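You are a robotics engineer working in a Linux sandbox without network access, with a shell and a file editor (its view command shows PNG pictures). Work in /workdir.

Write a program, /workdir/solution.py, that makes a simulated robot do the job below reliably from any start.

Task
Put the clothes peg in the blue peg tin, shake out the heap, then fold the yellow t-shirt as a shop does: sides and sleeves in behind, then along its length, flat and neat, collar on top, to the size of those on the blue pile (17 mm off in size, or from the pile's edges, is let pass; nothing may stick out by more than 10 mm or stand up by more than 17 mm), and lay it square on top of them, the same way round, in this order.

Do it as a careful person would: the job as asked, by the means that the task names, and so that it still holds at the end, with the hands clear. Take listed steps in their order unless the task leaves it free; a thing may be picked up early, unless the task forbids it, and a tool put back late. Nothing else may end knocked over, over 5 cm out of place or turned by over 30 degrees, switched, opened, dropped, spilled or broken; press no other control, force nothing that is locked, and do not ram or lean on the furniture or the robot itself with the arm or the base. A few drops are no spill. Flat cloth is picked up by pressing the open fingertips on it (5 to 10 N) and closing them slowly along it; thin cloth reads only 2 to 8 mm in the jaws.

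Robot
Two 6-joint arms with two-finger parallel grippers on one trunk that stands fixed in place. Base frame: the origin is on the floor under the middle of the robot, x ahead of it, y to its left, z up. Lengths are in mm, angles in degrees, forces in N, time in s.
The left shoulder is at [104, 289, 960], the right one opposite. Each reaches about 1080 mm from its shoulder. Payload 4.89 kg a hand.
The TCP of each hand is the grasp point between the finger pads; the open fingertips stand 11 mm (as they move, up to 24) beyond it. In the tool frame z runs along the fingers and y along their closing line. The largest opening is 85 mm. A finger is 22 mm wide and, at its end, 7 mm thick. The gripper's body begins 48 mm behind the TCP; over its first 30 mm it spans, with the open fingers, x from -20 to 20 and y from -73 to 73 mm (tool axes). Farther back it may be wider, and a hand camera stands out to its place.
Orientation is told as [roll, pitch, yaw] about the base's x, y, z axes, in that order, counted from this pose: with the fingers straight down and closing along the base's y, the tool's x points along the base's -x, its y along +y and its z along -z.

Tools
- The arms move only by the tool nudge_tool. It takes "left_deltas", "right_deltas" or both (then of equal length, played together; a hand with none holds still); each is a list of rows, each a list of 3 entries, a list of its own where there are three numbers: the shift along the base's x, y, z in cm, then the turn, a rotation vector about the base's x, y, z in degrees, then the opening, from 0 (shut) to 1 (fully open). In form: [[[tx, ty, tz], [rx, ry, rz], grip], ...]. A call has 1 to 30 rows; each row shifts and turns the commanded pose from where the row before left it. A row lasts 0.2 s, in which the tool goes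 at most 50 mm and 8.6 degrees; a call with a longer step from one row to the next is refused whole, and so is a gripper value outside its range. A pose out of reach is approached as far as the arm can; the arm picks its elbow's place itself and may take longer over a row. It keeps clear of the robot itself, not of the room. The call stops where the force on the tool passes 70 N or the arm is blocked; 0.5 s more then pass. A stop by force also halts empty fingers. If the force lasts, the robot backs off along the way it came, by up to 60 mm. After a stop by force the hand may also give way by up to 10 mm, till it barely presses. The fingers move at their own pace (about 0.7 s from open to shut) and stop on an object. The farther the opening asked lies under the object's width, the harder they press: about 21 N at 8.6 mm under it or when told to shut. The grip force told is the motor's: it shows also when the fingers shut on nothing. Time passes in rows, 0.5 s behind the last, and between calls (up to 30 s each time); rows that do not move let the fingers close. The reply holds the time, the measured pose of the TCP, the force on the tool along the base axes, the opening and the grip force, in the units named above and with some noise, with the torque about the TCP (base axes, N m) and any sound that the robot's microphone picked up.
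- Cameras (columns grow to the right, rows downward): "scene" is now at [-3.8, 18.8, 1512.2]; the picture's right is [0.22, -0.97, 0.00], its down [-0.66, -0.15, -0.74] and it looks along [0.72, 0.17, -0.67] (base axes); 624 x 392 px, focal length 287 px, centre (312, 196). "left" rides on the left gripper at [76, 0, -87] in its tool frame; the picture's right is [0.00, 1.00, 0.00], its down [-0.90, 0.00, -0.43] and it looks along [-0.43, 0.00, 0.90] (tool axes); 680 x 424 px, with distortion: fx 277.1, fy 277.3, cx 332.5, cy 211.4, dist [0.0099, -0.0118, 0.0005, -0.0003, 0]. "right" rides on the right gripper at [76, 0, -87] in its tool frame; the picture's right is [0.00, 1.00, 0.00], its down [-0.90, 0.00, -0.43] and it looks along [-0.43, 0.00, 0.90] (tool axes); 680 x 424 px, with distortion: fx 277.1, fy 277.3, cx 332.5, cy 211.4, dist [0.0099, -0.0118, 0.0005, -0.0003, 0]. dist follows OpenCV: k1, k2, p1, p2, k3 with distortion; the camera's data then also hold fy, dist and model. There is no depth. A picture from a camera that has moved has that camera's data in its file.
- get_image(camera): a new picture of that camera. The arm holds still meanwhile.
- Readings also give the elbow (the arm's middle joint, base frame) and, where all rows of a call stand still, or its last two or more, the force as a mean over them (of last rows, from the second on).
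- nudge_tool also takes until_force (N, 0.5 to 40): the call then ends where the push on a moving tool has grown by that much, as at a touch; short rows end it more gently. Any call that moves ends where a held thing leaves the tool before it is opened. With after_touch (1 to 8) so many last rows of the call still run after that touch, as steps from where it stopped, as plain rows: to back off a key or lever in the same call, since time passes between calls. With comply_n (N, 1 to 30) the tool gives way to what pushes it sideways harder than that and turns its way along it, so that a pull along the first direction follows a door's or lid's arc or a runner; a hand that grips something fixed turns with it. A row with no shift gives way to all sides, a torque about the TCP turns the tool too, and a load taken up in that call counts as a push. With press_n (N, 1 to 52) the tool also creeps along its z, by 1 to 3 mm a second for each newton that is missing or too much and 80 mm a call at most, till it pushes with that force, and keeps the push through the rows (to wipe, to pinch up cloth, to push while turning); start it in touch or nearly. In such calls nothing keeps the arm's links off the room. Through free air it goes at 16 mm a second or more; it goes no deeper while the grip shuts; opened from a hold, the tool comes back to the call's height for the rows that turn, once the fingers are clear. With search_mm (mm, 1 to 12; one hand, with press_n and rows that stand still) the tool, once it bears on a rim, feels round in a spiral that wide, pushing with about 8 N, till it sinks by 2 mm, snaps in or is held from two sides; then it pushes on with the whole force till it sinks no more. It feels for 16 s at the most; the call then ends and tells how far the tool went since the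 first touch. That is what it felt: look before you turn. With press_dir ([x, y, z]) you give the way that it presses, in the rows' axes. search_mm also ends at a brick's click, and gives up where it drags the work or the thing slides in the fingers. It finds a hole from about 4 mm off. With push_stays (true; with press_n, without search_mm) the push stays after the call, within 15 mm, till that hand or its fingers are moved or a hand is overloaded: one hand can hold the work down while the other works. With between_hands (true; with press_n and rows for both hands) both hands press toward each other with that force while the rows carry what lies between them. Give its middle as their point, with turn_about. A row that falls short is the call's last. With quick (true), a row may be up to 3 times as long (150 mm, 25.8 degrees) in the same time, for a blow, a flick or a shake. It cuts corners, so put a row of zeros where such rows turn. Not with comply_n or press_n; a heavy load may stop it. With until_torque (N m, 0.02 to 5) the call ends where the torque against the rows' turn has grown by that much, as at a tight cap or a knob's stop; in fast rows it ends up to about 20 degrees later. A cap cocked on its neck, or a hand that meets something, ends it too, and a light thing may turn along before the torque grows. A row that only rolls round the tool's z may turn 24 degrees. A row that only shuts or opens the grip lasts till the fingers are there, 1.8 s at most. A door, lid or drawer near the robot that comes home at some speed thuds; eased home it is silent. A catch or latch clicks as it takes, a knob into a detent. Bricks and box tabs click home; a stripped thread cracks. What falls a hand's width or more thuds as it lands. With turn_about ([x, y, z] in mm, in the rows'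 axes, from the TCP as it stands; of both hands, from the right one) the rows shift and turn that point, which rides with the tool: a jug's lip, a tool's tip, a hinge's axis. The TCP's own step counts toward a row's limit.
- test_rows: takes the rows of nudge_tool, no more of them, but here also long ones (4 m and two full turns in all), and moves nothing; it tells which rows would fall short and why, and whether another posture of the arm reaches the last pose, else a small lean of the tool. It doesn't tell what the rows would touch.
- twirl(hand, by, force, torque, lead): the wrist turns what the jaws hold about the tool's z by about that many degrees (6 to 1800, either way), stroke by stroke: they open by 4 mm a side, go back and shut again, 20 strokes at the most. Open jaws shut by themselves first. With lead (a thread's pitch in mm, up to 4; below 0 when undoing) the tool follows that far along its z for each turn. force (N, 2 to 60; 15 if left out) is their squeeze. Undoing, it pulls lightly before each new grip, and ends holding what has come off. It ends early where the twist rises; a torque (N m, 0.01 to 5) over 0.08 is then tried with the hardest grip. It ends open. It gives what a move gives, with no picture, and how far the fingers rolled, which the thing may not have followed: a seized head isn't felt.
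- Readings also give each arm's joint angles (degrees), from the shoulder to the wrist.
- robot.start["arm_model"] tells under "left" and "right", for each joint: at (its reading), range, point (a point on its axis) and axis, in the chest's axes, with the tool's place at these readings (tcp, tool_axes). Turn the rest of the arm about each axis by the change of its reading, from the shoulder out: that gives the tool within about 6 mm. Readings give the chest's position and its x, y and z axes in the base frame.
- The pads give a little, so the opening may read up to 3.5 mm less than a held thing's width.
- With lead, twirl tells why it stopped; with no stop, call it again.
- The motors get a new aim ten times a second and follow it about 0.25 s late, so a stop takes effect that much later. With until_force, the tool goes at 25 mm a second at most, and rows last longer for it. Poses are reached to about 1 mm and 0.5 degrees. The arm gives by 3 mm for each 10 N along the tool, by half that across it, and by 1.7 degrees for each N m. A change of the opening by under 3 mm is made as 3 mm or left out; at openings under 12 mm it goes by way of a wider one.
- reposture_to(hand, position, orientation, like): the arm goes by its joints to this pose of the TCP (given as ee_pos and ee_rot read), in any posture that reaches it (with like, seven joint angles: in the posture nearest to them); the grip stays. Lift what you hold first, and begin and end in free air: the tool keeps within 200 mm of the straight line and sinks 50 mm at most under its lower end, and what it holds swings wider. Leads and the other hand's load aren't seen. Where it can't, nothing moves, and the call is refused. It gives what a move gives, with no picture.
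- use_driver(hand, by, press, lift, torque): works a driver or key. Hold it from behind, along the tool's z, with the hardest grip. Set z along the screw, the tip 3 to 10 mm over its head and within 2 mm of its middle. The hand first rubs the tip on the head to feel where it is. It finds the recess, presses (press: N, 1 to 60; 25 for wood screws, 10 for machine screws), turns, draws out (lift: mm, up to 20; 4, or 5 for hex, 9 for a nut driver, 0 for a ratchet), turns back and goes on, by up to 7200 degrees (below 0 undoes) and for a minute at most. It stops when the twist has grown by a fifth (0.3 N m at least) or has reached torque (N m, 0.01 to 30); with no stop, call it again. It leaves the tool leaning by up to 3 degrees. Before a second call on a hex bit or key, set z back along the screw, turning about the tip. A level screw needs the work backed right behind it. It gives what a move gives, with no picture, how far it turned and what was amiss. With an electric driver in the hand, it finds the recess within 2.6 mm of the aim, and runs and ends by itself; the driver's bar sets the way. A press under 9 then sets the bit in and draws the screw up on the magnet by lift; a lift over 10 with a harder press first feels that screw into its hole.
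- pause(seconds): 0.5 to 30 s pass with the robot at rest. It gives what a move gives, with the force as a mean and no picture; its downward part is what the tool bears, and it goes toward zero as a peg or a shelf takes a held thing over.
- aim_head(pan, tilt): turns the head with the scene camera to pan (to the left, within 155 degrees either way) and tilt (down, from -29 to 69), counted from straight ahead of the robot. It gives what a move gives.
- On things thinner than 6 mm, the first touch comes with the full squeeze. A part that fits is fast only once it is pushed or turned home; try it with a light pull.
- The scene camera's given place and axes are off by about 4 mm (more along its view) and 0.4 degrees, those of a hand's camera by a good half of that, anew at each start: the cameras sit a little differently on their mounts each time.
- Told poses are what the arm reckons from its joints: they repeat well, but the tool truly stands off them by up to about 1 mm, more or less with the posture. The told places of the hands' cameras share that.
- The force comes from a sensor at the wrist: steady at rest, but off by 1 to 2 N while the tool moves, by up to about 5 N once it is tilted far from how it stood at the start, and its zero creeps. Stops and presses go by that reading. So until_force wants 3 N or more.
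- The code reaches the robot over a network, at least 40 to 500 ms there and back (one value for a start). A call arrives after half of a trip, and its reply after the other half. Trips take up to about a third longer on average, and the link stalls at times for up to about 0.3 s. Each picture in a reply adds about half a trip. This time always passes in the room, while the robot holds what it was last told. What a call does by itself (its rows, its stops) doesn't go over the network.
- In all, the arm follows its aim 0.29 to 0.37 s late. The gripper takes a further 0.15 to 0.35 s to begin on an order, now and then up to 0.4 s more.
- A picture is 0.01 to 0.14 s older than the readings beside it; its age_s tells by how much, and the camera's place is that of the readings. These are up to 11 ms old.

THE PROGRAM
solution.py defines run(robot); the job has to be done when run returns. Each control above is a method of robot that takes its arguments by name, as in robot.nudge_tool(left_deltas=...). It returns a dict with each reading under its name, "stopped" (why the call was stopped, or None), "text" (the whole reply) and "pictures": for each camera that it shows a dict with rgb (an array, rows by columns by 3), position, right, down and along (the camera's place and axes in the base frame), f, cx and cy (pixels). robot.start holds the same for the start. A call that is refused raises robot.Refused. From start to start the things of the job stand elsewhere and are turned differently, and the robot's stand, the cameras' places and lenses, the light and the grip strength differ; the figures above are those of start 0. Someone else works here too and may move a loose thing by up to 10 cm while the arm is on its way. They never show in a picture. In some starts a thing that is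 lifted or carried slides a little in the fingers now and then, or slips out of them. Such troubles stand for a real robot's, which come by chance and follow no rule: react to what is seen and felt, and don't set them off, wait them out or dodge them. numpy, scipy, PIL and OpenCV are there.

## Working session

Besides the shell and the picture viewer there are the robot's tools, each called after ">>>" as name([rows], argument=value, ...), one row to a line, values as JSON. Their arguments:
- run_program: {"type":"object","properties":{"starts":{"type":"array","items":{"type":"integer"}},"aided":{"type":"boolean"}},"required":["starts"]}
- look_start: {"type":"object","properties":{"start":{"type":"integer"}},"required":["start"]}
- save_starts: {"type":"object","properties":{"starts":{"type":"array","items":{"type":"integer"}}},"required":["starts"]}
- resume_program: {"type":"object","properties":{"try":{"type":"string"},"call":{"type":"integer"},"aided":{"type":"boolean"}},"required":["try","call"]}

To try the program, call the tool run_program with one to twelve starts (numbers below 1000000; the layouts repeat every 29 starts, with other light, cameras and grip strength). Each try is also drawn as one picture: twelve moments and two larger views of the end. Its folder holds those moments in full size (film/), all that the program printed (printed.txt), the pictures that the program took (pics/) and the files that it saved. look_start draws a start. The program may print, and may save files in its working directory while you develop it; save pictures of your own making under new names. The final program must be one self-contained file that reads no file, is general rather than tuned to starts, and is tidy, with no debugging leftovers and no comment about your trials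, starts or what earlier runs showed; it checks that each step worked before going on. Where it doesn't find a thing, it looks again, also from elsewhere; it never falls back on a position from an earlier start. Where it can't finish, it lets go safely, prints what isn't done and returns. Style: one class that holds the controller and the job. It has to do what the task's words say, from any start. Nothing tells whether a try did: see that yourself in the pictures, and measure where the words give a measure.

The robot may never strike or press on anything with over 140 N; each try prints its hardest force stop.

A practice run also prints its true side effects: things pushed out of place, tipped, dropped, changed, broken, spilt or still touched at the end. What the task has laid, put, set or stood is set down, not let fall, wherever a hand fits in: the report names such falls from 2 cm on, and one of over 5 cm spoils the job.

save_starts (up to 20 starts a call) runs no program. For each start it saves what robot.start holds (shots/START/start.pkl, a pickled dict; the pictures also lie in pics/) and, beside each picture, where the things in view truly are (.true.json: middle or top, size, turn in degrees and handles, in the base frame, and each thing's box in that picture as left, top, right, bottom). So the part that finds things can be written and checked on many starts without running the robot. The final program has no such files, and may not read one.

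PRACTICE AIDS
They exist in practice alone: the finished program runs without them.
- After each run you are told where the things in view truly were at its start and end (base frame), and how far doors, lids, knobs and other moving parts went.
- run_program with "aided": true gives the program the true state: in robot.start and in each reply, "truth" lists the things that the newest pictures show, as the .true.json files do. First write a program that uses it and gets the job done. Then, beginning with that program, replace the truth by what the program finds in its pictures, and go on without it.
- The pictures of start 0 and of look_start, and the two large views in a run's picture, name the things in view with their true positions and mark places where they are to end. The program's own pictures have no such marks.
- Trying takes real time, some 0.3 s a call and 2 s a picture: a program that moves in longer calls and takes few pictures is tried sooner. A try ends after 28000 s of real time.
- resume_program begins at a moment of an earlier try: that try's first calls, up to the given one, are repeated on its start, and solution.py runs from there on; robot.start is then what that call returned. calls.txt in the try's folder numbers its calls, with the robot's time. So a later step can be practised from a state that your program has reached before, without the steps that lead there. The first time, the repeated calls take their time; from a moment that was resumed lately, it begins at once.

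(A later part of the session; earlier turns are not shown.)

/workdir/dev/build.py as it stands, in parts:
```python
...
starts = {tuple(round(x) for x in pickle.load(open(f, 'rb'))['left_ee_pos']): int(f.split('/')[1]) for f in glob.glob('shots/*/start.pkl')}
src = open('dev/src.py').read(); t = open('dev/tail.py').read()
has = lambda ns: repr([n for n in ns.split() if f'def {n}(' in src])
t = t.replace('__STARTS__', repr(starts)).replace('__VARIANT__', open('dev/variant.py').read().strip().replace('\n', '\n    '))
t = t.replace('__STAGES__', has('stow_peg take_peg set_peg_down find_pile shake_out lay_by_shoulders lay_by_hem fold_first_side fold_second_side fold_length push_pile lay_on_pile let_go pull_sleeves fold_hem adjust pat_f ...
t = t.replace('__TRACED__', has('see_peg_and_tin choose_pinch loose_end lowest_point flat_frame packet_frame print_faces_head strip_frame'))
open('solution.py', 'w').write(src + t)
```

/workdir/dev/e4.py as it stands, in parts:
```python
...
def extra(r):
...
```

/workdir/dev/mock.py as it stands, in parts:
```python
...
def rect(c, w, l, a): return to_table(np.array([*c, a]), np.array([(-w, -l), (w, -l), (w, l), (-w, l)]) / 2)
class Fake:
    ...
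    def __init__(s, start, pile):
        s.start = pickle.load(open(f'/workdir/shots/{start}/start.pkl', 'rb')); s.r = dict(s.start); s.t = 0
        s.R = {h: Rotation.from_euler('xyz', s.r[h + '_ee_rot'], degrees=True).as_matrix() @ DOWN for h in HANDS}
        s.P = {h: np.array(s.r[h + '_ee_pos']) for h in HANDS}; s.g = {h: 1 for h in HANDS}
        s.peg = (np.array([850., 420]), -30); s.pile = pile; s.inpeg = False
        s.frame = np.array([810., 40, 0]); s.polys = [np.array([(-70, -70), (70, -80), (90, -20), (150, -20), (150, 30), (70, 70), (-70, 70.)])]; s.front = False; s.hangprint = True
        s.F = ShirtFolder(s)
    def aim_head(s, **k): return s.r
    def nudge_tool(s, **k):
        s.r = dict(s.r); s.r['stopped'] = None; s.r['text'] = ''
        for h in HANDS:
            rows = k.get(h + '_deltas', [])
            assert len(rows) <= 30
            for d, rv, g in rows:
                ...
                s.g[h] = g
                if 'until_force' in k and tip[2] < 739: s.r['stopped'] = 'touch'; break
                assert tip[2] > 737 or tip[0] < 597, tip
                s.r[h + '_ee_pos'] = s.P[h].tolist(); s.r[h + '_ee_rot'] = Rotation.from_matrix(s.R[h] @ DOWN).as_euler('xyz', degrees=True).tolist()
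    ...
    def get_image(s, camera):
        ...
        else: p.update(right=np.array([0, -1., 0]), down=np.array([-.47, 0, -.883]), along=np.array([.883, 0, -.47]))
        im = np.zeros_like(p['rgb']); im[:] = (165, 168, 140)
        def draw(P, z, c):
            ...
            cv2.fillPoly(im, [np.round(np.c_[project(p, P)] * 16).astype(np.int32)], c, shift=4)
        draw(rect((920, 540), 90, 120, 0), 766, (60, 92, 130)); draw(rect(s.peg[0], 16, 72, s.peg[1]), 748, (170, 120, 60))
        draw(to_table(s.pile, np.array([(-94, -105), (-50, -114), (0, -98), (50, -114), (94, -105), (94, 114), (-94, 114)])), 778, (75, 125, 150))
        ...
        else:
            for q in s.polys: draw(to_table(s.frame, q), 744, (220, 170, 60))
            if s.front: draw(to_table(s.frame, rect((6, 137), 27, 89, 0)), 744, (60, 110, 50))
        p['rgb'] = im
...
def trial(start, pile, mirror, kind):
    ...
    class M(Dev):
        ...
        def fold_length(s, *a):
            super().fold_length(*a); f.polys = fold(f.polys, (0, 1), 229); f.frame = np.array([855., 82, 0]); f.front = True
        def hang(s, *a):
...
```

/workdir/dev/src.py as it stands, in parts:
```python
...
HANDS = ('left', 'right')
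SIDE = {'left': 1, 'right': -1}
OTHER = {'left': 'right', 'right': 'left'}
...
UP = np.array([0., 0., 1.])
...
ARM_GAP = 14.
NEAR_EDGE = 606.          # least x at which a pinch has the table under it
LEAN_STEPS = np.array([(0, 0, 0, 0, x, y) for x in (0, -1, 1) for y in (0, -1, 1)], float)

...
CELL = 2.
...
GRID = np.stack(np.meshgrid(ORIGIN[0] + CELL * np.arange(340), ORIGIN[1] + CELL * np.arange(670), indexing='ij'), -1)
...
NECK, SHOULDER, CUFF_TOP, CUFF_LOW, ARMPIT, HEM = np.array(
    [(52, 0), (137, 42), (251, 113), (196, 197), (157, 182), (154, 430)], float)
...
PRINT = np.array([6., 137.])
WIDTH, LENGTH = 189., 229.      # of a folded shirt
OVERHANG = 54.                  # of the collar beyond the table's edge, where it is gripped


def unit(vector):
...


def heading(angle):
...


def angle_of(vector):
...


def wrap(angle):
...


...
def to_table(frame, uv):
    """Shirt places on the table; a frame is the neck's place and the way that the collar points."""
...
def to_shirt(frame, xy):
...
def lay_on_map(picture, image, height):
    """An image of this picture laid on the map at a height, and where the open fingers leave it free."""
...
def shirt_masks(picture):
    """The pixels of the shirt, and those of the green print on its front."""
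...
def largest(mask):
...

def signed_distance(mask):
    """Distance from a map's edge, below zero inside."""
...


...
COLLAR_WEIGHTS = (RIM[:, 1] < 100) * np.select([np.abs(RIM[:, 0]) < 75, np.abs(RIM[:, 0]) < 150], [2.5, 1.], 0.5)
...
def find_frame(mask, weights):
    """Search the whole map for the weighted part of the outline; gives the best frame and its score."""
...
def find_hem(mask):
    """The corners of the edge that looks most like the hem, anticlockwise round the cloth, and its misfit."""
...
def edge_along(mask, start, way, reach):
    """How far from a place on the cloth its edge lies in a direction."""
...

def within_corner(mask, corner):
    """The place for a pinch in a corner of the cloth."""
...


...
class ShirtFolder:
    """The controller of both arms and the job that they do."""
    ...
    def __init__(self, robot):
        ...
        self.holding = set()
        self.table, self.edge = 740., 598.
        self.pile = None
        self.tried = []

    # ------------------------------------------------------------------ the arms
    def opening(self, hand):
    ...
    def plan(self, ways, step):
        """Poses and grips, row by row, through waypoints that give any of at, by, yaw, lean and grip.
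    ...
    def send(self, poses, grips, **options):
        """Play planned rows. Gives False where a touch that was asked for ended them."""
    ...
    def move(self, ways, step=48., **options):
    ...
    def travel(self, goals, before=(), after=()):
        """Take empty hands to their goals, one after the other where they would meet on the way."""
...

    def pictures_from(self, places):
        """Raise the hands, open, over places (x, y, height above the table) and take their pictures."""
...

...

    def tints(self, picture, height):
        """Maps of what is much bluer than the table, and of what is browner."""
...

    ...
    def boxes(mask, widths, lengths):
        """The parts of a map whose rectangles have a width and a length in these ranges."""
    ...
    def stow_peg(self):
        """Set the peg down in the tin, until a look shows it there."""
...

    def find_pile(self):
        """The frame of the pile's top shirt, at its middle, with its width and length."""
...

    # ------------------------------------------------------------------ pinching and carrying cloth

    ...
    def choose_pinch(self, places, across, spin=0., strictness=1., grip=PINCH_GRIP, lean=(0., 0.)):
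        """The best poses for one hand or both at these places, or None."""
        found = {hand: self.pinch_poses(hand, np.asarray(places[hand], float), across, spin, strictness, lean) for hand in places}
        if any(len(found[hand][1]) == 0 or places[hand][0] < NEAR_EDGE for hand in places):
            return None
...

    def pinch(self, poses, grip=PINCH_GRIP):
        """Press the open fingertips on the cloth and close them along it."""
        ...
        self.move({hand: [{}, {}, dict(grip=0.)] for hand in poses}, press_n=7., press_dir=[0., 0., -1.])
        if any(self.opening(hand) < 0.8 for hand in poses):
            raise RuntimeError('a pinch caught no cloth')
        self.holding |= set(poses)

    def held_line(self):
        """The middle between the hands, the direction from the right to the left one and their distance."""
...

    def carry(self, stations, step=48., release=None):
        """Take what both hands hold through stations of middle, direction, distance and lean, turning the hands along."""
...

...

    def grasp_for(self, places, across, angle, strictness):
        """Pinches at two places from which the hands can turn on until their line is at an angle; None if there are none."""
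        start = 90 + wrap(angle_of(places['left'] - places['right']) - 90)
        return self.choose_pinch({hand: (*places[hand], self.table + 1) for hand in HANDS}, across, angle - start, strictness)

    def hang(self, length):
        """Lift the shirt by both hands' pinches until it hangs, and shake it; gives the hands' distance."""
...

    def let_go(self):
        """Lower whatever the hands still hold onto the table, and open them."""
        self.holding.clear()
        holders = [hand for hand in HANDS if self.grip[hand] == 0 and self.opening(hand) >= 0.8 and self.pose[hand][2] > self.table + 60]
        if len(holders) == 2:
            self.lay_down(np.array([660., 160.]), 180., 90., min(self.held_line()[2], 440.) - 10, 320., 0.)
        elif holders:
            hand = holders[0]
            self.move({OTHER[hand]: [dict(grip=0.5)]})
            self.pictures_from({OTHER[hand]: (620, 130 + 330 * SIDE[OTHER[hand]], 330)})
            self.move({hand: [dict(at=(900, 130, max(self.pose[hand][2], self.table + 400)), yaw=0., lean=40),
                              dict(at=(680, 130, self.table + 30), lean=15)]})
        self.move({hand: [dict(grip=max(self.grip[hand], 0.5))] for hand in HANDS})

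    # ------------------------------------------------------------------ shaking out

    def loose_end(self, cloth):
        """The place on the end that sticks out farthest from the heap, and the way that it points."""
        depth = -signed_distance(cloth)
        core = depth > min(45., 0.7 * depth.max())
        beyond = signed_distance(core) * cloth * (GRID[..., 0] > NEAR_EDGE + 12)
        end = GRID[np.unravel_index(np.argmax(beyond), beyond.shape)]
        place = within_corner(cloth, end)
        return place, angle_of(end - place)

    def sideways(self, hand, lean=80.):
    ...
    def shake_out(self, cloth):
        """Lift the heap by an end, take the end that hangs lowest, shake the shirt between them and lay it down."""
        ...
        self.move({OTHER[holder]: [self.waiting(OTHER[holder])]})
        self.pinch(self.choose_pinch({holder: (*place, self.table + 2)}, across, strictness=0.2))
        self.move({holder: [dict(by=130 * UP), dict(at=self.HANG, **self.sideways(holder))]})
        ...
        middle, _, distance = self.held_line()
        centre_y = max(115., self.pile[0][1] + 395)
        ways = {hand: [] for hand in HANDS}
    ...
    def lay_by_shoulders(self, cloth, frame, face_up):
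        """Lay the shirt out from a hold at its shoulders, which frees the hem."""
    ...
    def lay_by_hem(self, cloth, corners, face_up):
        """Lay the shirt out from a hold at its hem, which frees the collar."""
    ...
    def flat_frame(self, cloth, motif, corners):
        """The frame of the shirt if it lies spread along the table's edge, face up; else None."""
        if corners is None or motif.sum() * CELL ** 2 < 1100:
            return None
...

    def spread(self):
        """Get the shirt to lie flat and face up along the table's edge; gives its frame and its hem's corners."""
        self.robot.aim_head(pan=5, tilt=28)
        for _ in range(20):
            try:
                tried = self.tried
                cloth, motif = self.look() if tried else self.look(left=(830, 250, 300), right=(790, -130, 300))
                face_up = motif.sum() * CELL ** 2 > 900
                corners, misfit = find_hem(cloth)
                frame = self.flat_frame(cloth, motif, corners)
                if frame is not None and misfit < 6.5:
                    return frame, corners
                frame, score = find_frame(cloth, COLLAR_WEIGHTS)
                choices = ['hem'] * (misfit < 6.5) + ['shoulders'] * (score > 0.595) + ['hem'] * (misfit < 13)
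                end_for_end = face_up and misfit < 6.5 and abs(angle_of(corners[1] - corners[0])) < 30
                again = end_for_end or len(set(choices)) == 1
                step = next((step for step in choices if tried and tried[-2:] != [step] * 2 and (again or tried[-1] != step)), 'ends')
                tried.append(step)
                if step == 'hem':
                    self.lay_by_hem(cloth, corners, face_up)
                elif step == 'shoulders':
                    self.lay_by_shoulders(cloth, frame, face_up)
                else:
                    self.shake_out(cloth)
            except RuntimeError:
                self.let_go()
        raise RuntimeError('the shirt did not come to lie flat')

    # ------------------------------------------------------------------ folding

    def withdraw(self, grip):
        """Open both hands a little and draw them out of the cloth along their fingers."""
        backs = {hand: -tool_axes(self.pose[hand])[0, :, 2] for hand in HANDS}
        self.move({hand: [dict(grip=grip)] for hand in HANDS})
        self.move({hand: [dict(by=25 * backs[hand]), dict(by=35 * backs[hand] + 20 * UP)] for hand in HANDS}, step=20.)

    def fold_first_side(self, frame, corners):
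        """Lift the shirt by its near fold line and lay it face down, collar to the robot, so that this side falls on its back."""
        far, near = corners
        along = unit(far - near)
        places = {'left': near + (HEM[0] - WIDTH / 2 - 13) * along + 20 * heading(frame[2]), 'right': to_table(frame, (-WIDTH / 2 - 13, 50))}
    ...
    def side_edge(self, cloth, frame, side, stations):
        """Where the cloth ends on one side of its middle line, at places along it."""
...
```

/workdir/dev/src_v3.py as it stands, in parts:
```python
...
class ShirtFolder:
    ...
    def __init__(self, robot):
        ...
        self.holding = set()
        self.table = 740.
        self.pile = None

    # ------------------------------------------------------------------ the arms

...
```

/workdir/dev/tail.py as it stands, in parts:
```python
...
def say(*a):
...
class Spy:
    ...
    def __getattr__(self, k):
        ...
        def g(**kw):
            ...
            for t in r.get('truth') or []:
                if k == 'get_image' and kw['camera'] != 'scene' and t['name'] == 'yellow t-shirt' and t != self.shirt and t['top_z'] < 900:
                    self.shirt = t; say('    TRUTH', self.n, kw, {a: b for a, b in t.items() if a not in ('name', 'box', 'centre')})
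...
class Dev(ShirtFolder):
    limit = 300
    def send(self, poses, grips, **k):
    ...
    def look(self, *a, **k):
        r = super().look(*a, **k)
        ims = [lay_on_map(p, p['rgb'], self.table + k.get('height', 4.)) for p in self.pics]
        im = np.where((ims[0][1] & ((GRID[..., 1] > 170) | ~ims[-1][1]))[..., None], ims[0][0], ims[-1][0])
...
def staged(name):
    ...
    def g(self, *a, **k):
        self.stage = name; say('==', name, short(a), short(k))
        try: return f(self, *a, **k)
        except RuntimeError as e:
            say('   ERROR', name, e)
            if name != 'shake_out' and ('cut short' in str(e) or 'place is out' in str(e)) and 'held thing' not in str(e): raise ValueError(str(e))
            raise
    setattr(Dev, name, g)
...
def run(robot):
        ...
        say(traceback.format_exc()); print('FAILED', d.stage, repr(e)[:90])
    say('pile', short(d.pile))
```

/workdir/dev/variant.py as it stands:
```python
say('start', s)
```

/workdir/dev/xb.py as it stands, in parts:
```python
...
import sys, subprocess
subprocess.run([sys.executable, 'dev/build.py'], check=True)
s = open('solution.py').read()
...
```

```bash
cd /workdir
python - <<'E'
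import re
s = open('dev/src.py').read()
def sub(a, b, count=1):
    global s
    assert s.count(a) >= 1, a
    s = s.replace(a, b) if count == 0 else s.replace(a, b, count)
def between(start, end, new):
    global s
    i = s.index(start); j = s.index(end, i) if end else len(s)
    s = s[:i] + new + s[j:]

sub("NEAR_EDGE = 606.          # least x at which a pinch has the table under it\n", "")
sub("OVERHANG = 54.                  # of the collar beyond the table's edge, where it is gripped\n",
    "PILE_HEIGHT = 42.\nOVERHANG = 46.                  # of the collar beyond the table's edge, where it is gripped\n"
    "FUSSY_TIME, GIVE_UP_TIME = 1200., 1800.     # s: till the first, a flaw is reason to start over\n")
sub("        self.table, self.edge = 740., 598.\n        self.pile = None\n        self.tried = []\n",
    "        self.table = 740.\n        self.edge = -np.inf       # x of the table's near edge, once it is seen\n        self.pile = None\n"
    "        self.tried = []           # the holds that have spread the shirt so far\n        self.flaws = []\n")
sub("places[hand][0] < NEAR_EDGE", "places[hand][0] < self.edge + 16")
sub("(GRID[..., 0] > NEAR_EDGE + 12)", "(GRID[..., 0] > self.edge + 28)")
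sub("self.pile[0][1] + 395", "self.pile[1] + 395")

between("    def pictures_from(self, places):", "    def tints(", '''    def hover(self, places):
        """Raise the hands, open, over places (x, y, height above the table)."""
        goals = {hand: dict(at=(x, y, self.table + height), yaw=0., lean=(-6., 0.), grip=1.)
                 for hand, (x, y, height) in places.items()}
        low = min(self.pose[hand][2] for hand in places) < self.table + 90
        self.travel(goals, before=[dict(by=25 * UP), dict(by=48 * UP)] if low else [])

    def pictures_from(self, places):
        self.hover(places)
        return [self.picture(hand) for hand in places]

    def look(self, height, **places):
        """Maps of the shirt and of its print at a height above the table, from the hands' cameras."""
        for places in (places, dict(left=(830, 380, 340), right=(760, -250, 370))):
            cloth, motif, views = 0., 0., 0
            for picture in self.pictures_from(places):
                maps, seen = lay_on_map(picture, np.dstack(shirt_masks(picture)), self.table + height)
                cloth, motif, views = cloth + seen * maps[..., 0], motif + seen * maps[..., 1], views + seen
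            cloth = largest(cloth > 0.55 * np.maximum(views, 1))
            if area_of(cloth) > 8000:
                return cloth, cloth & (motif > 0.5 * views)
        raise RuntimeError('the shirt is not in view')

    def find_edge(self):
        """See where the table's near edge runs."""
        for place in ((660, -60, 370), (620, -150, 330)):
            picture = self.pictures_from({'right': place})[0]
            colours, seen = lay_on_map(picture, picture['rgb'], self.table)
            band = np.abs(GRID[0, :, 1] - place[1]) < 300
            profile, seen = np.median(colours[:90, band], 1), seen[:90, band].all(1)
            change = np.abs(profile[2:] - profile[:-2]).sum(1) * seen[:-2]
            change[change < change.max() / 2] = 0
            rows = np.flatnonzero((change > 0) & (np.abs(np.arange(len(change)) - change.argmax()) < 3))
            if change.max() > 30:
                self.edge = float(np.average(GRID[rows + 1, 0, 0], weights=change[rows]))
                return
        raise RuntimeError('the edge of the table is not in view')

''')
sub('''def signed_distance(mask):''', '''def area_of(mask):
    return mask.sum() * CELL ** 2


def signed_distance(mask):''')
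sub("motif.sum() * CELL ** 2", "area_of(motif)", 0)

between("    def find_pile(self):", "    # ------------------------------------------------------------------ pinching", '''    def over_pile(self):
        return self.pile[0] - 75, self.pile[1], 310

    def find_pile(self):
        """See the frame of the pile, at its middle."""
        for place in ([] if self.pile is None else [self.over_pile()]) + [(740, -290, 350), (700, -200, 370), (700, -420, 370)]:
            blue = self.tints(self.pictures_from({'right': place})[0], self.table + 36)[0]
            found = self.boxes(ndimage.binary_opening(blue, iterations=2), (160, 230), (200, 280))
            if found:
                part, (middle, _, _, angle) = found[0]
                ends = [edge_along(part, middle, side * heading(angle), 160) for side in (1, -1)]
                angle = wrap(angle + 180 * (ends[1] < ends[0]))
                self.pile = np.array([*(middle + 5 * heading(angle)), angle])
                return
        raise RuntimeError('the blue pile is not in view')

    def on_floor(self, place, above):
        """A place lifted above the table, or above the pile where that lies under it."""
        over_pile = (np.abs(to_shirt(self.pile, place)) < (WIDTH / 2 + 15, LENGTH / 2 + 15)).all()
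        return np.array([*place, self.table + PILE_HEIGHT * over_pile + above])

''')

between("    def pinch(self, poses, grip=PINCH_GRIP):", "    def held_line(self):", '''    def pinch(self, poses, grip=PINCH_GRIP, wanted=0.8):
        """Press the open fingertips on the cloth and close them along it; once more where they hold less than wanted."""
        if poses is None:
            raise RuntimeError('the cloth is out of reach')
        self.travel({hand: dict(at=pose[:3] + 55 * UP, yaw=pose[3], lean=pose[4:], grip=grip) for hand, pose in poses.items()},
                    after=[dict(by=-40 * UP), dict(by=-10 * UP), dict(by=(2.6 - 16 * grip) * UP)])
        self.move({hand: [{}, {}, dict(grip=0.)] for hand in poses}, press_n=7., press_dir=[0., 0., -1.])
        shallow = [hand for hand in poses if self.opening(hand) < wanted]
        if shallow:
            self.move({hand: [dict(by=4 * UP), dict(grip=grip)] for hand in shallow})
            self.move({hand: [dict(by=-(2 + 16 * grip) * UP)] for hand in shallow})
            self.move({hand: [{}, {}, dict(grip=0.)] for hand in shallow}, press_n=9., press_dir=[0., 0., -1.])
        self.check_hold(poses)

    def check_hold(self, hands):
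        if any(self.opening(hand) < 0.8 for hand in hands):
            raise RuntimeError('the fingers caught no cloth')
        self.holding |= set(hands)

''')

between("    def carry(self, stations, step=48., release=None):", "    def grasp_for(", '''    def carry_ways(self, stations):
        """Waypoints that take what both hands hold through stations of middle, direction, distance and lean."""
        middle, start, distance = self.held_line()
        state = np.array([*middle, start, distance])
        ways = {hand: [] for hand in HANDS}
        for middle, angle, distance, lean in stations:
            goal = np.array([*middle, angle, distance])
            for state in np.linspace(state, goal, 2 + int(abs(goal[3] - state[3]) / 16.1))[1:]:
                for hand in HANDS:
                    place = state[:3] + np.append(SIDE[hand] * state[4] / 2 * heading(state[3]), 0)
                    ways[hand].append(dict(at=place, yaw=self.pose[hand][3] + state[3] - start, lean=lean))
        return ways

    def carry(self, stations, step=48., then=()):
        self.move({hand: [*way, *then] for hand, way in self.carry_ways(stations).items()}, step)

    def lay_down(self, end, way, angle, distance, length, drag):
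        """Lay the hanging cloth on the table, drawing it along `way` until the hands are at `end`."""
        run = length + drag
        profile = ((run, length + 25), (run, length + 5), (run - 35, length - 20), (0.45 * run, 0.5 * length), (25, 42), (0, 20))
        self.carry([((*(end - back * heading(way)), self.table + up), angle, distance, 10.) for back, up in profile], 36., [dict(grip=0.45)])

''')
sub("{hand: (*places[hand], self.table + 1) for hand in HANDS}, across, angle - start", "{hand: self.on_floor(places[hand], 1) for hand in HANDS}, across, angle - start")
sub("{holder: (*place, self.table + 2)}", "{holder: self.on_floor(place, 2)}")

between("    def let_go(self):", "    # ------------------------------------------------------------------ shaking out", '''    def let_go(self):
        """Lower whatever the hands still hold onto the middle of the table, and open them."""
        self.holding.clear()
        for attempt in range(3):
            holders = [hand for hand in HANDS if self.grip[hand] == 0 and self.opening(hand) >= 0.8
                       and (self.pose[hand][2] > self.table + 50 or self.pose[hand][0] < self.edge)]
            try:
                if len(holders) == 2 and attempt == 0:
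                    self.lay_down(np.array([660., 160.]), 180., 90., min(self.held_line()[2], 440.) - 10, 280., 0.)
                elif holders:
                    self.lay_down_alone(max(holders, key=lambda hand: self.pose[hand][2]))
                break
            except RuntimeError:
                continue
        self.move({hand: [dict(grip=max(self.grip[hand], 0.5))] for hand in HANDS})

    def lay_down_alone(self, hand):
        other = OTHER[hand]
        self.move({other: [dict(grip=max(self.grip[other], 0.5))]})
        self.hover({other: (620, 130 + 330 * SIDE[other], 330)})
        self.move({hand: [dict(by=max(self.table + 300 - self.pose[hand][2], 0) * UP),
                          dict(at=(880, 130, max(self.pose[hand][2], self.table + 400)), yaw=0., lean=40),
                          dict(at=(700, 130, self.table + 30), lean=15)]})

''')

between("    def spread(self):", None, '''    def spread(self):
        """Get the shirt to lie flat and face up along the table's edge; gives its frame and its hem's corners."""
        self.robot.aim_head(pan=5, tilt=28)
        tried = self.tried
        for _ in range(40):
            if self.reading['time_s'] > GIVE_UP_TIME:
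                break
            try:
                places = dict(left=(695, 310, 370), right=(660, 30, 370)) if tried else dict(left=(830, 250, 300), right=(790, -130, 300))
                cloth, motif = self.look(4., **places)
                face_up = area_of(motif) > 900
                corners, misfit = find_hem(cloth)
                frame = self.flat_frame(cloth, motif, corners)
                if frame is not None and misfit < 6.5:
                    return frame, corners
                frame, score = find_frame(cloth, COLLAR_WEIGHTS)
                choices = ['hem'] * (misfit < 6.5) + ['shoulders'] * (score > 0.595) + ['hem'] * (misfit < 13)
                if not tried or tried[-1] == 'fold':
                    choices = []
                end_for_end = face_up and misfit < 6.5 and abs(angle_of(corners[1] - corners[0])) < 30
                again = end_for_end or len(set(choices)) == 1
                step = next((step for step in choices if tried[-2:] != [step] * 2 and (again or tried[-1] != step)), 'ends')
                tried.append(step)
                if step == 'hem':
                    self.lay_by_hem(cloth, corners, face_up)
                elif step == 'shoulders':
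                    self.lay_by_shoulders(cloth, frame, face_up)
                else:
                    self.shake_out(cloth)
            except RuntimeError:
                self.let_go()
        raise RuntimeError('the shirt did not come to lie flat')

    # ------------------------------------------------------------------ checking the folds

    def expect(self, flaw, *measures):
        """Measures come with their least and greatest values. A flaw starts the folding over, or is noted when time is short."""
        if any(not low <= value <= high for values, low, high in measures for value in np.atleast_1d(values)):
            if self.reading['time_s'] < FUSSY_TIME:
                raise RuntimeError(flaw)
            self.flaws.append(flaw)

    def see_strip(self, sides):
        """The map of the face-down shirt, and its frame from its hem and from those of its sides that are folded."""
        cloth, motif = self.look(6., left=(780, 220, 330), right=(680, 0, 330))
        frame = np.array([self.edge - OVERHANG, GRID[cloth][:, 1].min() + 100, 180.])
        stations = np.arange(90., 381., 15.)
        frame = centred(frame, stations, np.mean([side_edge(cloth, frame, side, stations) - side * WIDTH / 2 for side in sides], 0))
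        hem = end_edge(cloth, frame, 1, range(-70, 71, 20))
        frame = np.array([*to_table(frame, (0, np.median(hem) - HEM[1])), frame[2]])
        if area_of(motif) > 300 or abs(wrap(frame[2] - 180)) > 15 or not 15 < self.edge - frame[0] < 90:
            raise RuntimeError('the shirt does not lie face down across the table')
        self.expect('a side is not folded straight', (np.ptp(hem), 0, 20),
                    *((side * side_edge(cloth, frame, side, np.arange(75., 406., 15.)) - WIDTH / 2, -17, 12) for side in sides))
        return cloth, frame

    def see_one_side_folded(self):
        cloth, frame = self.see_strip([1])
        self.expect('the open side does not lie flat', (-side_edge(cloth, frame, -1, np.arange(260., 406., 15.)), 135, 180),
                    (-to_shirt(frame, GRID[cloth])[:, 0].min(), 205, 285))
        return cloth, frame

    def see_both_sides_folded(self):
        return self.see_strip([1, -1])

    def see_packet(self, angle, height, **places):
        """The map of the folded shirt whose collar points about this way, its frame level with its collar, and its length."""
        cloth, motif = self.look(height, **places)
        frame = np.array([*(GRID[cloth].mean(0) + 115 * heading(angle)), angle])
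        stations = np.arange(55., 196., 14.)
        for _ in range(2):
            frame = centred(frame, stations, np.mean([side_edge(cloth, frame, side, stations) for side in (1, -1)], 0))
        uv = to_shirt(frame, GRID[cloth])
        top, bottom = np.percentile(uv[:, 1], 0.05), end_edge(cloth, frame, 1, range(-70, 71, 20))
        width = np.median(side_edge(cloth, frame, 1, stations) - side_edge(cloth, frame, -1, stations))
        length = np.median(bottom) - top
        if area_of(motif) < 1100 or not 150 < width < 230 or not 185 < length < 270:
            raise RuntimeError('the shirt is not folded with its front on top')
        self.expect('the folded shirt is off in size', (width - WIDTH, -16, 15), (length - LENGTH, -15, 16))
        self.expect('the folded shirt is not neat', (np.abs(uv[:, 0]).max() - width / 2, 0, 11), (uv[:, 1].max() - np.median(bottom), 0, 11),
                    (to_shirt(frame, GRID[motif].mean(0))[0] - PRINT[0], -25, 25))
        return cloth, np.array([*to_table(frame, (0, top)), frame[2]]), length

    def see_packet_and_pile(self):
        self.hover({'left': (720, 190, 250)})
        self.find_pile()
        return self.see_packet(0., 14., left=(720, 190, 250), right=(700, -50, 250))

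    # ------------------------------------------------------------------ folding

    def snap(self):
        pass

    def fold_first_side(self, frame, corners):
        """Lift the shirt by its near fold line and lay it face down, collar to the robot, so that this side falls on its back."""
        self.tried.append('fold')
        far, near = corners
        along = unit(far - near)
        places = {'left': near + (HEM[0] - WIDTH / 2 - 13) * along + 20 * heading(frame[2]), 'right': to_table(frame, (-WIDTH / 2 - 13, 50))}
        self.pinch(self.grasp_for(places, angle_of(along), 0., 1.), 0.52, 2.9)
        distance = self.hang(335.)
        end = np.array([self.edge + 35 - OVERHANG + distance / 2, -45.])
        profile = ((360, 355), (360, 337), (312, 304), (155, 165), (22, 34), (0, 14))
        self.carry([((*(end + (0, back)), self.table + up), 0., distance, 0.) for back, up in profile], 32.)
        self.move({hand: [dict(grip=0.25), dict(by=(0, -10, 20)), dict(by=(0, -10, 30))] for hand in HANDS})

    def fold_second_side(self, cloth, frame):
        """Take the cuff and the hem's corner of the side that still lies open, and turn it onto the back."""
        uv = to_shirt(frame, GRID[cloth]) * (-1, 1)
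        tip = uv[np.argmax(uv @ (1, -0.1))]
        corner = uv[np.argmax(uv @ (1, 1) * (uv[:, 1] > 330))]
        held = {'left': corner + (-14, -15), 'right': tip + (-26, 20)}
        self.pinch(self.choose_pinch({hand: self.on_floor(to_table(frame, held[hand] * (-1, 1)), 1) for hand in HANDS}, frame[2] + 90, strictness=0.5))
        ways = {hand: [] for hand in HANDS}
        for hand, (u, v) in held.items():
            line = WIDTH / 2 + 4
            radius = u - line
            for angle in (25, 55, 90, 125, 155, 180):
                out, rise = heading(angle)
                reach = radius - (0 if out > 0 else 16)
                height = max(0.8 * radius * rise, 15. if hand == 'left' else 24.)
                ways[hand].append(dict(at=(*to_table(frame, (-line - reach * out, v)), self.table + height)))
        self.move(ways, step=24.)
        self.move({hand: [dict(grip=0.25), dict(by=(0, -12, 4)), dict(by=(0, -14, 8)), dict(by=(0, -10, 30))] for hand in HANDS})

    def fold_length(self, cloth, frame):
        """Grip the shoulders where they overhang the table, draw the strip nearer, and turn the collar over onto the hem."""
        ahead, angle = -heading(frame[2]), wrap(frame[2] - 90)
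        depth = (self.edge - 75 * abs(ahead[1]) - frame[0]) / ahead[0]
        sides = [side_edge(cloth, frame, side, [depth + 20, depth + 35]).mean() for side in (1, -1)]
        middle, distance = to_table(frame, (np.mean(sides), depth)), sides[0] - sides[1] - 36
        goals = {hand: dict(at=(*(middle + SIDE[hand] * distance / 2 * heading(angle) - 70 * ahead), self.table + 118),
                            yaw=angle - 90 - 90 * SIDE[hand], lean=-72 * ahead, grip=0.9) for hand in HANDS}
        self.travel(goals, after=[dict(by=-130 * UP)])
        self.move({hand: [dict(by=(*(70 * ahead), 0))] for hand in HANDS}, step=20.)
        self.move({hand: [dict(by=10 * UP, grip=0.3), dict(by=7 * UP), dict(grip=0.)] for hand in HANDS})
        if any(self.opening(hand) < 0.8 for hand in HANDS):
            self.move({hand: [dict(by=-10 * UP, grip=0.6), dict(by=(*(-75 * ahead), 0))] for hand in HANDS}, step=20.)
            raise RuntimeError('the fingers caught no cloth')
        self.holding |= set(HANDS)
        self.snap()
        radius, fold = LENGTH - 14 - depth, 119 - depth
        path = [(-45, 25, 55), (-107, 60, 40), (fold - 0.6 * radius, 0.72 * radius, 38), (fold, 0.88 * radius, 25),
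                (fold + 0.5 * radius, 0.66 * radius, 10), (fold + radius - 40, 60, -5), (fold + radius - 12, 26, -10)]
        self.carry([((*(middle + out * ahead), self.table + up), angle, distance, -lean * ahead) for out, up, lean in path], 26.)
        self.snap()
        self.move({hand: [dict(grip=0.3), dict(by=(*(20 * ahead), 10)), dict(by=(*(45 * ahead), 8)), dict(by=30 * UP)] for hand in HANDS}, step=16.)

    # ------------------------------------------------------------------ onto the pile

    def lay_on_pile(self, cloth, frame, length):
        """Pinch all layers at both sides below the shoulders, and lay the packet on the pile.

        Where the left arm does not reach that far, the packet is laid short and the right hand draws it home.
        """
        top, v = self.table + PILE_HEIGHT, 70.
        places = {hand: self.on_floor(to_table(frame, (side_edge(cloth, frame, SIDE[hand], [v])[0] - 12 * SIDE[hand], v)), 3) for hand in HANDS}
        self.pinch(self.choose_pinch(places, frame[2] + 90, wrap(self.pile[2] - frame[2]), grip=0.5), 0.5, 3.5)
        middle, start, distance = self.held_line()
        ahead, angle, distance, hanging = heading(self.pile[2]), self.pile[2] + 90, distance - 5, length - v
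        back = -heading(frame[2])
        self.carry([(middle + (*(out * back), up), start, distance, 10 * back) for out, up in ((8, 30), (0.7 * hanging, hanging), (hanging, hanging + 70))], 24.)
        profile = ((hanging + 6, hanging + 25, 30), (hanging + 6, hanging + 2, 30), (0.5 * hanging, 0.55 * hanging, 35), (12, 52, 40), (-2, 30, 40), (0, 16, 40))
        for short in np.arange(0., 141., 10.)[:, None] * heading(self.pile[2] - 60):
            end = self.pile[:2] + (length / 2 - v - 5) * ahead - short
            try:
                poses, grips = self.plan(self.carry_ways([((*(end - out * ahead), top + up), angle, distance, -lean * ahead) for out, up, lean in profile]), 22.)
            except RuntimeError:
                continue
            if np.linalg.norm(poses['left'][:, 4:], axis=1).max() < 56:
                break
        else:
            raise RuntimeError('the pile is out of reach')
        self.send(poses, grips)
        self.snap()
        away = {hand: [dict(grip=0.4), dict(by=(*(12 * SIDE[hand] * heading(angle)), 15)), dict(by=40 * UP)] for hand in HANDS}
        if short.any():
            self.move({'left': away.pop('left')})
            self.move({'right': [dict(by=(*short, 0))]}, step=8.)
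            self.snap()
        self.move(away)

    def square_up(self):
        """Draw the packet by its rim until it lies square on the pile."""
        self.hover({'left': (695, 310, 370)})
        for tries_left in range(4, -1, -1):
            cloth, frame, length = self.see_packet(self.pile[2], PILE_HEIGHT + 12, right=self.over_pile())
            goal = np.array([*to_table(self.pile, (0, -length / 2)), self.pile[2]])
            corners = [(u, v) for u in (-WIDTH / 2, WIDTH / 2) for v in (0, length)]
            misses = to_table(goal, corners) - to_table(frame, corners)
            worst = np.abs(to_shirt(goal * (0, 0, 1), misses)).max()
            if worst < 10 or not tries_left:
                return self.expect('the shirt does not lie square on the pile', (worst, 0, 14))
            holds = [((side_edge(cloth, frame, side, [v])[0] - 12 * side, v), 90) for side in (1, -1) for v in (70, 115, 160, length - 22)]
            holds += [((u, length - 14), 0) for u in (-45, 0, 45)]
            hold, across = min(holds, key=lambda entry: left_by_drag(frame, goal, length, entry[0]))
            self.pinch(self.choose_pinch({'right': self.on_floor(to_table(frame, hold), 3)}, frame[2] + across), 0.45)
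            self.move({'right': [dict(by=8 * UP), dict(by=(*(to_table(goal, hold) - to_table(frame, hold)), 0),
                                                       yaw=self.pose['right'][3] + wrap(goal[2] - frame[2]))]}, step=8.)
            self.move({'right': [dict(grip=0.4), dict(by=15 * UP), dict(by=40 * UP)]})

    # ------------------------------------------------------------------ the job

    def attempt(self, see, act):
        """Act on what a look shows; after a miss or a slip, let go and look again."""
        for tries_left in (2, 1, 0):
            seen = see()
            try:
                return act(*seen)
            except RuntimeError:
                if not tries_left:
                    raise
                self.let_go()

    def fold_onto_pile(self):
        """Shake out and fold the shirt, from the start again while a step leaves it untidy."""
        for rounds_left in range(7, -1, -1):
            self.flaws = []
            try:
                self.attempt(self.spread, self.fold_first_side)
                self.attempt(self.see_one_side_folded, self.fold_second_side)
                self.attempt(self.see_both_sides_folded, self.fold_length)
                self.attempt(self.see_packet_and_pile, self.lay_on_pile)
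                return self.square_up()
            except RuntimeError:
                if not rounds_left or self.reading['time_s'] > GIVE_UP_TIME:
                    raise
                self.let_go()

    def run(self):
        undone = ['the peg in its tin', 'the shirt shaken out, folded and laid on the pile']
        try:
            self.stow_peg()
            undone.pop(0)
            self.find_pile()
            self.find_edge()
            self.fold_onto_pile()
            undone.pop(0)
        except (RuntimeError, self.robot.Refused) as trouble:
            print('Stopped: %s. Not done: %s.' % (trouble, '; '.join(undone)))
        try:
            self.let_go()
            self.hover({'left': (620, 330, 330), 'right': (620, -200, 330)})
        except (RuntimeError, self.robot.Refused) as trouble:
            print('The hands are not drawn back: %s.' % trouble)
        if not undone:
            print('Not done well: %s.' % '; '.join(sorted(set(self.flaws))) if self.flaws else 'Done.')


def run(robot):
    ShirtFolder(robot).run()
''')
sub('''def within_corner(mask, corner):''', '''def side_edge(cloth, frame, side, stations):
    """Where the cloth ends on one side of its middle line, at places along it."""
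    return np.array([side * edge_along(cloth, to_table(frame, (0, v)), side * heading(frame[2] + 90), 300) for v in stations])


def end_edge(cloth, frame, end, stations):
    """Where the cloth ends toward the collar (-1) or away from it (1), at places across it."""
    return np.array([150 + end * edge_along(cloth, to_table(frame, (u, 150)), -end * heading(frame[2]), 330) for u in stations])


def centred(frame, stations, middles):
    """The frame shifted and turned onto the line through these middles of the cloth."""
    slope, offset = np.polyfit(stations, middles, 1)
    return np.array([*to_table(frame, (offset, 0)), frame[2] + np.degrees(np.arctan(slope))])


def left_by_drag(frame, goal, length, hold):
    """How far off its goal a packet stays when only this place on it is drawn there. Pushing crumples, and counts extra."""
    middle = to_table(frame, (0, length / 2))
    arm, pull = to_table(frame, hold) - middle, to_table(goal, hold) - to_table(frame, hold)
    swing = np.array([-arm[1], arm[0]]) / (0.4 * length)
    shift = np.linalg.solve(np.eye(2) + np.outer(swing, swing), pull)
    misses = to_table(goal, (0, length / 2)) - middle - shift, 0.4 * length * np.radians(wrap(goal[2] - frame[2])) - swing @ shift
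    return np.linalg.norm(misses[0]) + abs(misses[1]) + 1.5 * max(-pull @ unit(arm), 0)


def within_corner(mask, corner):''')
sub("        self.check_hold(poses)\n\n    def check_hold(self, hands):\n        if any(self.opening(hand) < 0.8 for hand in hands):\n            raise RuntimeError('the fingers caught no cloth')\n        self.holding |= set(hands)\n",
    "        if any(self.opening(hand) < 0.8 for hand in poses):\n            raise RuntimeError('the fingers caught no cloth')\n        self.holding |= set(poses)\n")
open('dev/src.py', 'w').write(s)
E
python - <<'E'
import sys; sys.path.insert(0,'/workdir/dev')
from src import *
# sign check of centred
f=np.array([600.,0,180]); true=np.array([600.,5,184])
st=np.arange(90.,381,15); P=to_table(true,np.c_[0*st,st]); uv=to_shirt(f,P)
print(centred(f,uv[:,1],uv[:,0]))
E
```

```text
[600.   5. 176.]
```

```bash
cd /workdir; sed -i 's/frame\[2\] + np.degrees(np.arctan(slope))/frame[2] - np.degrees(np.arctan(slope))/' dev/src.py
python - <<'E'
t = open('dev/tail.py').read()
t = t.replace("self.table + k.get('height', 4.)", "self.table + a[0]").replace("limit = 300", "limit = 620")
t = t.replace("    def snap(self):", '''    def expect(self, flaw, *measures):
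        say('    EXPECT', flaw, [(short(np.min(v)), short(np.max(v))) if np.ndim(v) else short(v) for v, _, _ in measures])
        return super().expect(flaw, *measures)
    def snap(self):''')
t = t.replace("if name != 'shake_out' and ('cut short' in str(e) or 'place is out' in str(e)) and 'held thing' not in str(e): raise ValueError(str(e))\n", "pass\n")
t = t.replace("self.stage = name; say('==', name, short(a), short(k))", "say('==', name, short(a), short(k), 't=%d' % self.robot.t)\n        if not name.startswith('see_'): self.stage = name")
t = t.replace("say('pile', short(d.pile))", "say('pile', short(d.pile), 'edge', short(d.edge), 'tried', d.tried); print('t=%d' % d.robot.t, ''.join(x[0] for x in d.tried))")
t = t.replace("t['name'] == 'yellow t-shirt' and t != self.shirt and t['top_z'] < 900:", "t['name'] == 'yellow t-shirt' and t != self.shirt and t['top_z'] < 900:")
open('dev/tail.py', 'w').write(t)
b = open('dev/build.py').read()
b = b.replace("push_pile lay_on_pile let_go pull_sleeves fold_hem adjust pat_flat", "lay_on_pile let_go square_up see_strip see_packet see_one_side_folded")
b = b.replace("flat_frame packet_frame print_faces_head strip_frame", "flat_frame print_faces_head")
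b = b.replace("open('solution.py', 'w')", "t = t.replace('__POST__', '')\nopen('solution.py', 'w')")
open('dev/build.py', 'w').write(b)
t = open('dev/tail.py').read()
t = t.replace("        try: return f(self, *a, **k)\n", "        try:\n            r = f(self, *a, **k)\n            if name.startswith('see_'): say('    ->', short(r))\n            if name == 'find_pile': say('    ->', short(self.pile))\n            return r\n")
open('dev/tail.py', 'w').write(t)
m = open('dev/mock.py').read()
m = m.replace("im[:] = (165, 168, 140)", "im[:] = (40, 30, 30)").replace("        draw(rect((920, 540)", "        draw(np.array([(590, -700), (1250, -700), (1250, 700), (590, 700.)]), 740, (165, 168, 140))\n        draw(rect((920, 540)")
m = m.replace("tip[0] < 597", "tip[0] < 593")
m = m.replace("for q in s.polys: draw(to_table(s.frame, q), 744, (220, 170, 60))", "for q in s.polys: draw(to_table(s.frame, q), s.z, (220, 170, 60))").replace("89, 0)), 744,", "89, 0)), s.z,").replace("s.hangprint = True\n", "s.hangprint = True; s.z = 744\n", 1)
m = m.replace("f.frame = np.array([855., 82, 0]); f.front = True", """f.frame = np.array([875., 82, 0]); f.front = True; f.z = 754
        def lay_on_pile(s, *a):
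            super().lay_on_pile(*a); f.z = 794; f.frame = np.array([*to_table(f.pile, (12 * mirror, -112)), f.pile[2] + 3 * kind])
        def pinch(s, *a):
            super().pinch(*a)
            if s.stage == 'square_up': f.frame = np.array([*to_table(s.pile, (0, -112)), f.pile[2]])""")
open('dev/mock.py', 'w').write(m)
E
python dev/build.py && python dev/mock.py; grep -n "ERROR\|EXPECT\|->.*#\|GAP" /tmp/m/log.txt | cut -c1-200 | head -70
```

```text
FAILED fold_length AssertionError(array([600.8358018 , 160.45337927, 730.06080419]))
0 sim 153 calls 80 cpu 3.3
FAILED fold_length AssertionError(array([600.41214346, 160.34728599, 730.14262528]))
1 sim 214 calls 108 cpu 4.3
FAILED fold_length AssertionError(array([600.46538731, 160.38033185, 730.11182109]))
2 sim 187 calls 94 cpu 3.8
FAILED fold_length AssertionError(array([600.46525678, 160.4166034 , 730.13014966]))
3 sim 183 calls 94 cpu 3.7
83:    EXPECT a side is not folded straight [0.5, (-1.5, 1.0)]
84:    -> ['#', [545.3, 84.8, 179.7]]
85:    EXPECT the open side does not lie flat [(155.0, 156.0), 247.7]
86:    -> ['#', [545.3, 84.8, 179.7]]
91:    GAP 2
96:    EXPECT a side is not folded straight [0.0, (-1.0, 1.0), (-1.5, 0.5)]
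97:    -> ['#', [545.3, 84.2, 180.0]]
257:    EXPECT a side is not folded straight [0.0, (0.0, 0.0)]
258:    -> ['#', [545.3, 83.0, 180.0]]
259:    EXPECT the open side does not lie flat [(156.0, 156.5), 249.0]
260:    -> ['#', [545.3, 83.0, 180.0]]
265:    GAP 5
270:    EXPECT a side is not folded straight [0.5, (0.0, 1.0), (-1.0, 1.5)]
271:    -> ['#', [545.3, 83.2, 180.1]]
414:    EXPECT a side is not folded straight [0.5, (-1.5, 1.5)]
415:    -> ['#', [545.3, 84.9, 179.7]]
416:    EXPECT the open side does not lie flat [(155.5, 156.0), 247.65]
417:    -> ['#', [545.3, 84.9, 179.7]]
422:    GAP -5
427:    EXPECT a side is not folded straight [0.5, (0.0, 1.0), (-1.0, 1.5)]
428:    -> ['#', [545.3, 83.2, 180.1]]
571:    EXPECT a side is not folded straight [0.5, (-1.5, 1.0)]
572:    -> ['#', [545.3, 84.8, 179.7]]
573:    EXPECT the open side does not lie flat [(155.0, 156.0), 247.7]
574:    -> ['#', [545.3, 84.8, 179.7]]
579:    GAP 2
584:    EXPECT a side is not folded straight [0.5, (0.0, 1.0), (-1.0, 1.5)]
585:    -> ['#', [545.3, 83.2, 180.1]]/workdir/dev/mock.py:62: RuntimeWarning: invalid value encountered in cast
  cv2.fillPoly(im, [np.round(np.c_[project(p, P)] * 16).astype(np.int32)], c, shift=4)
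```

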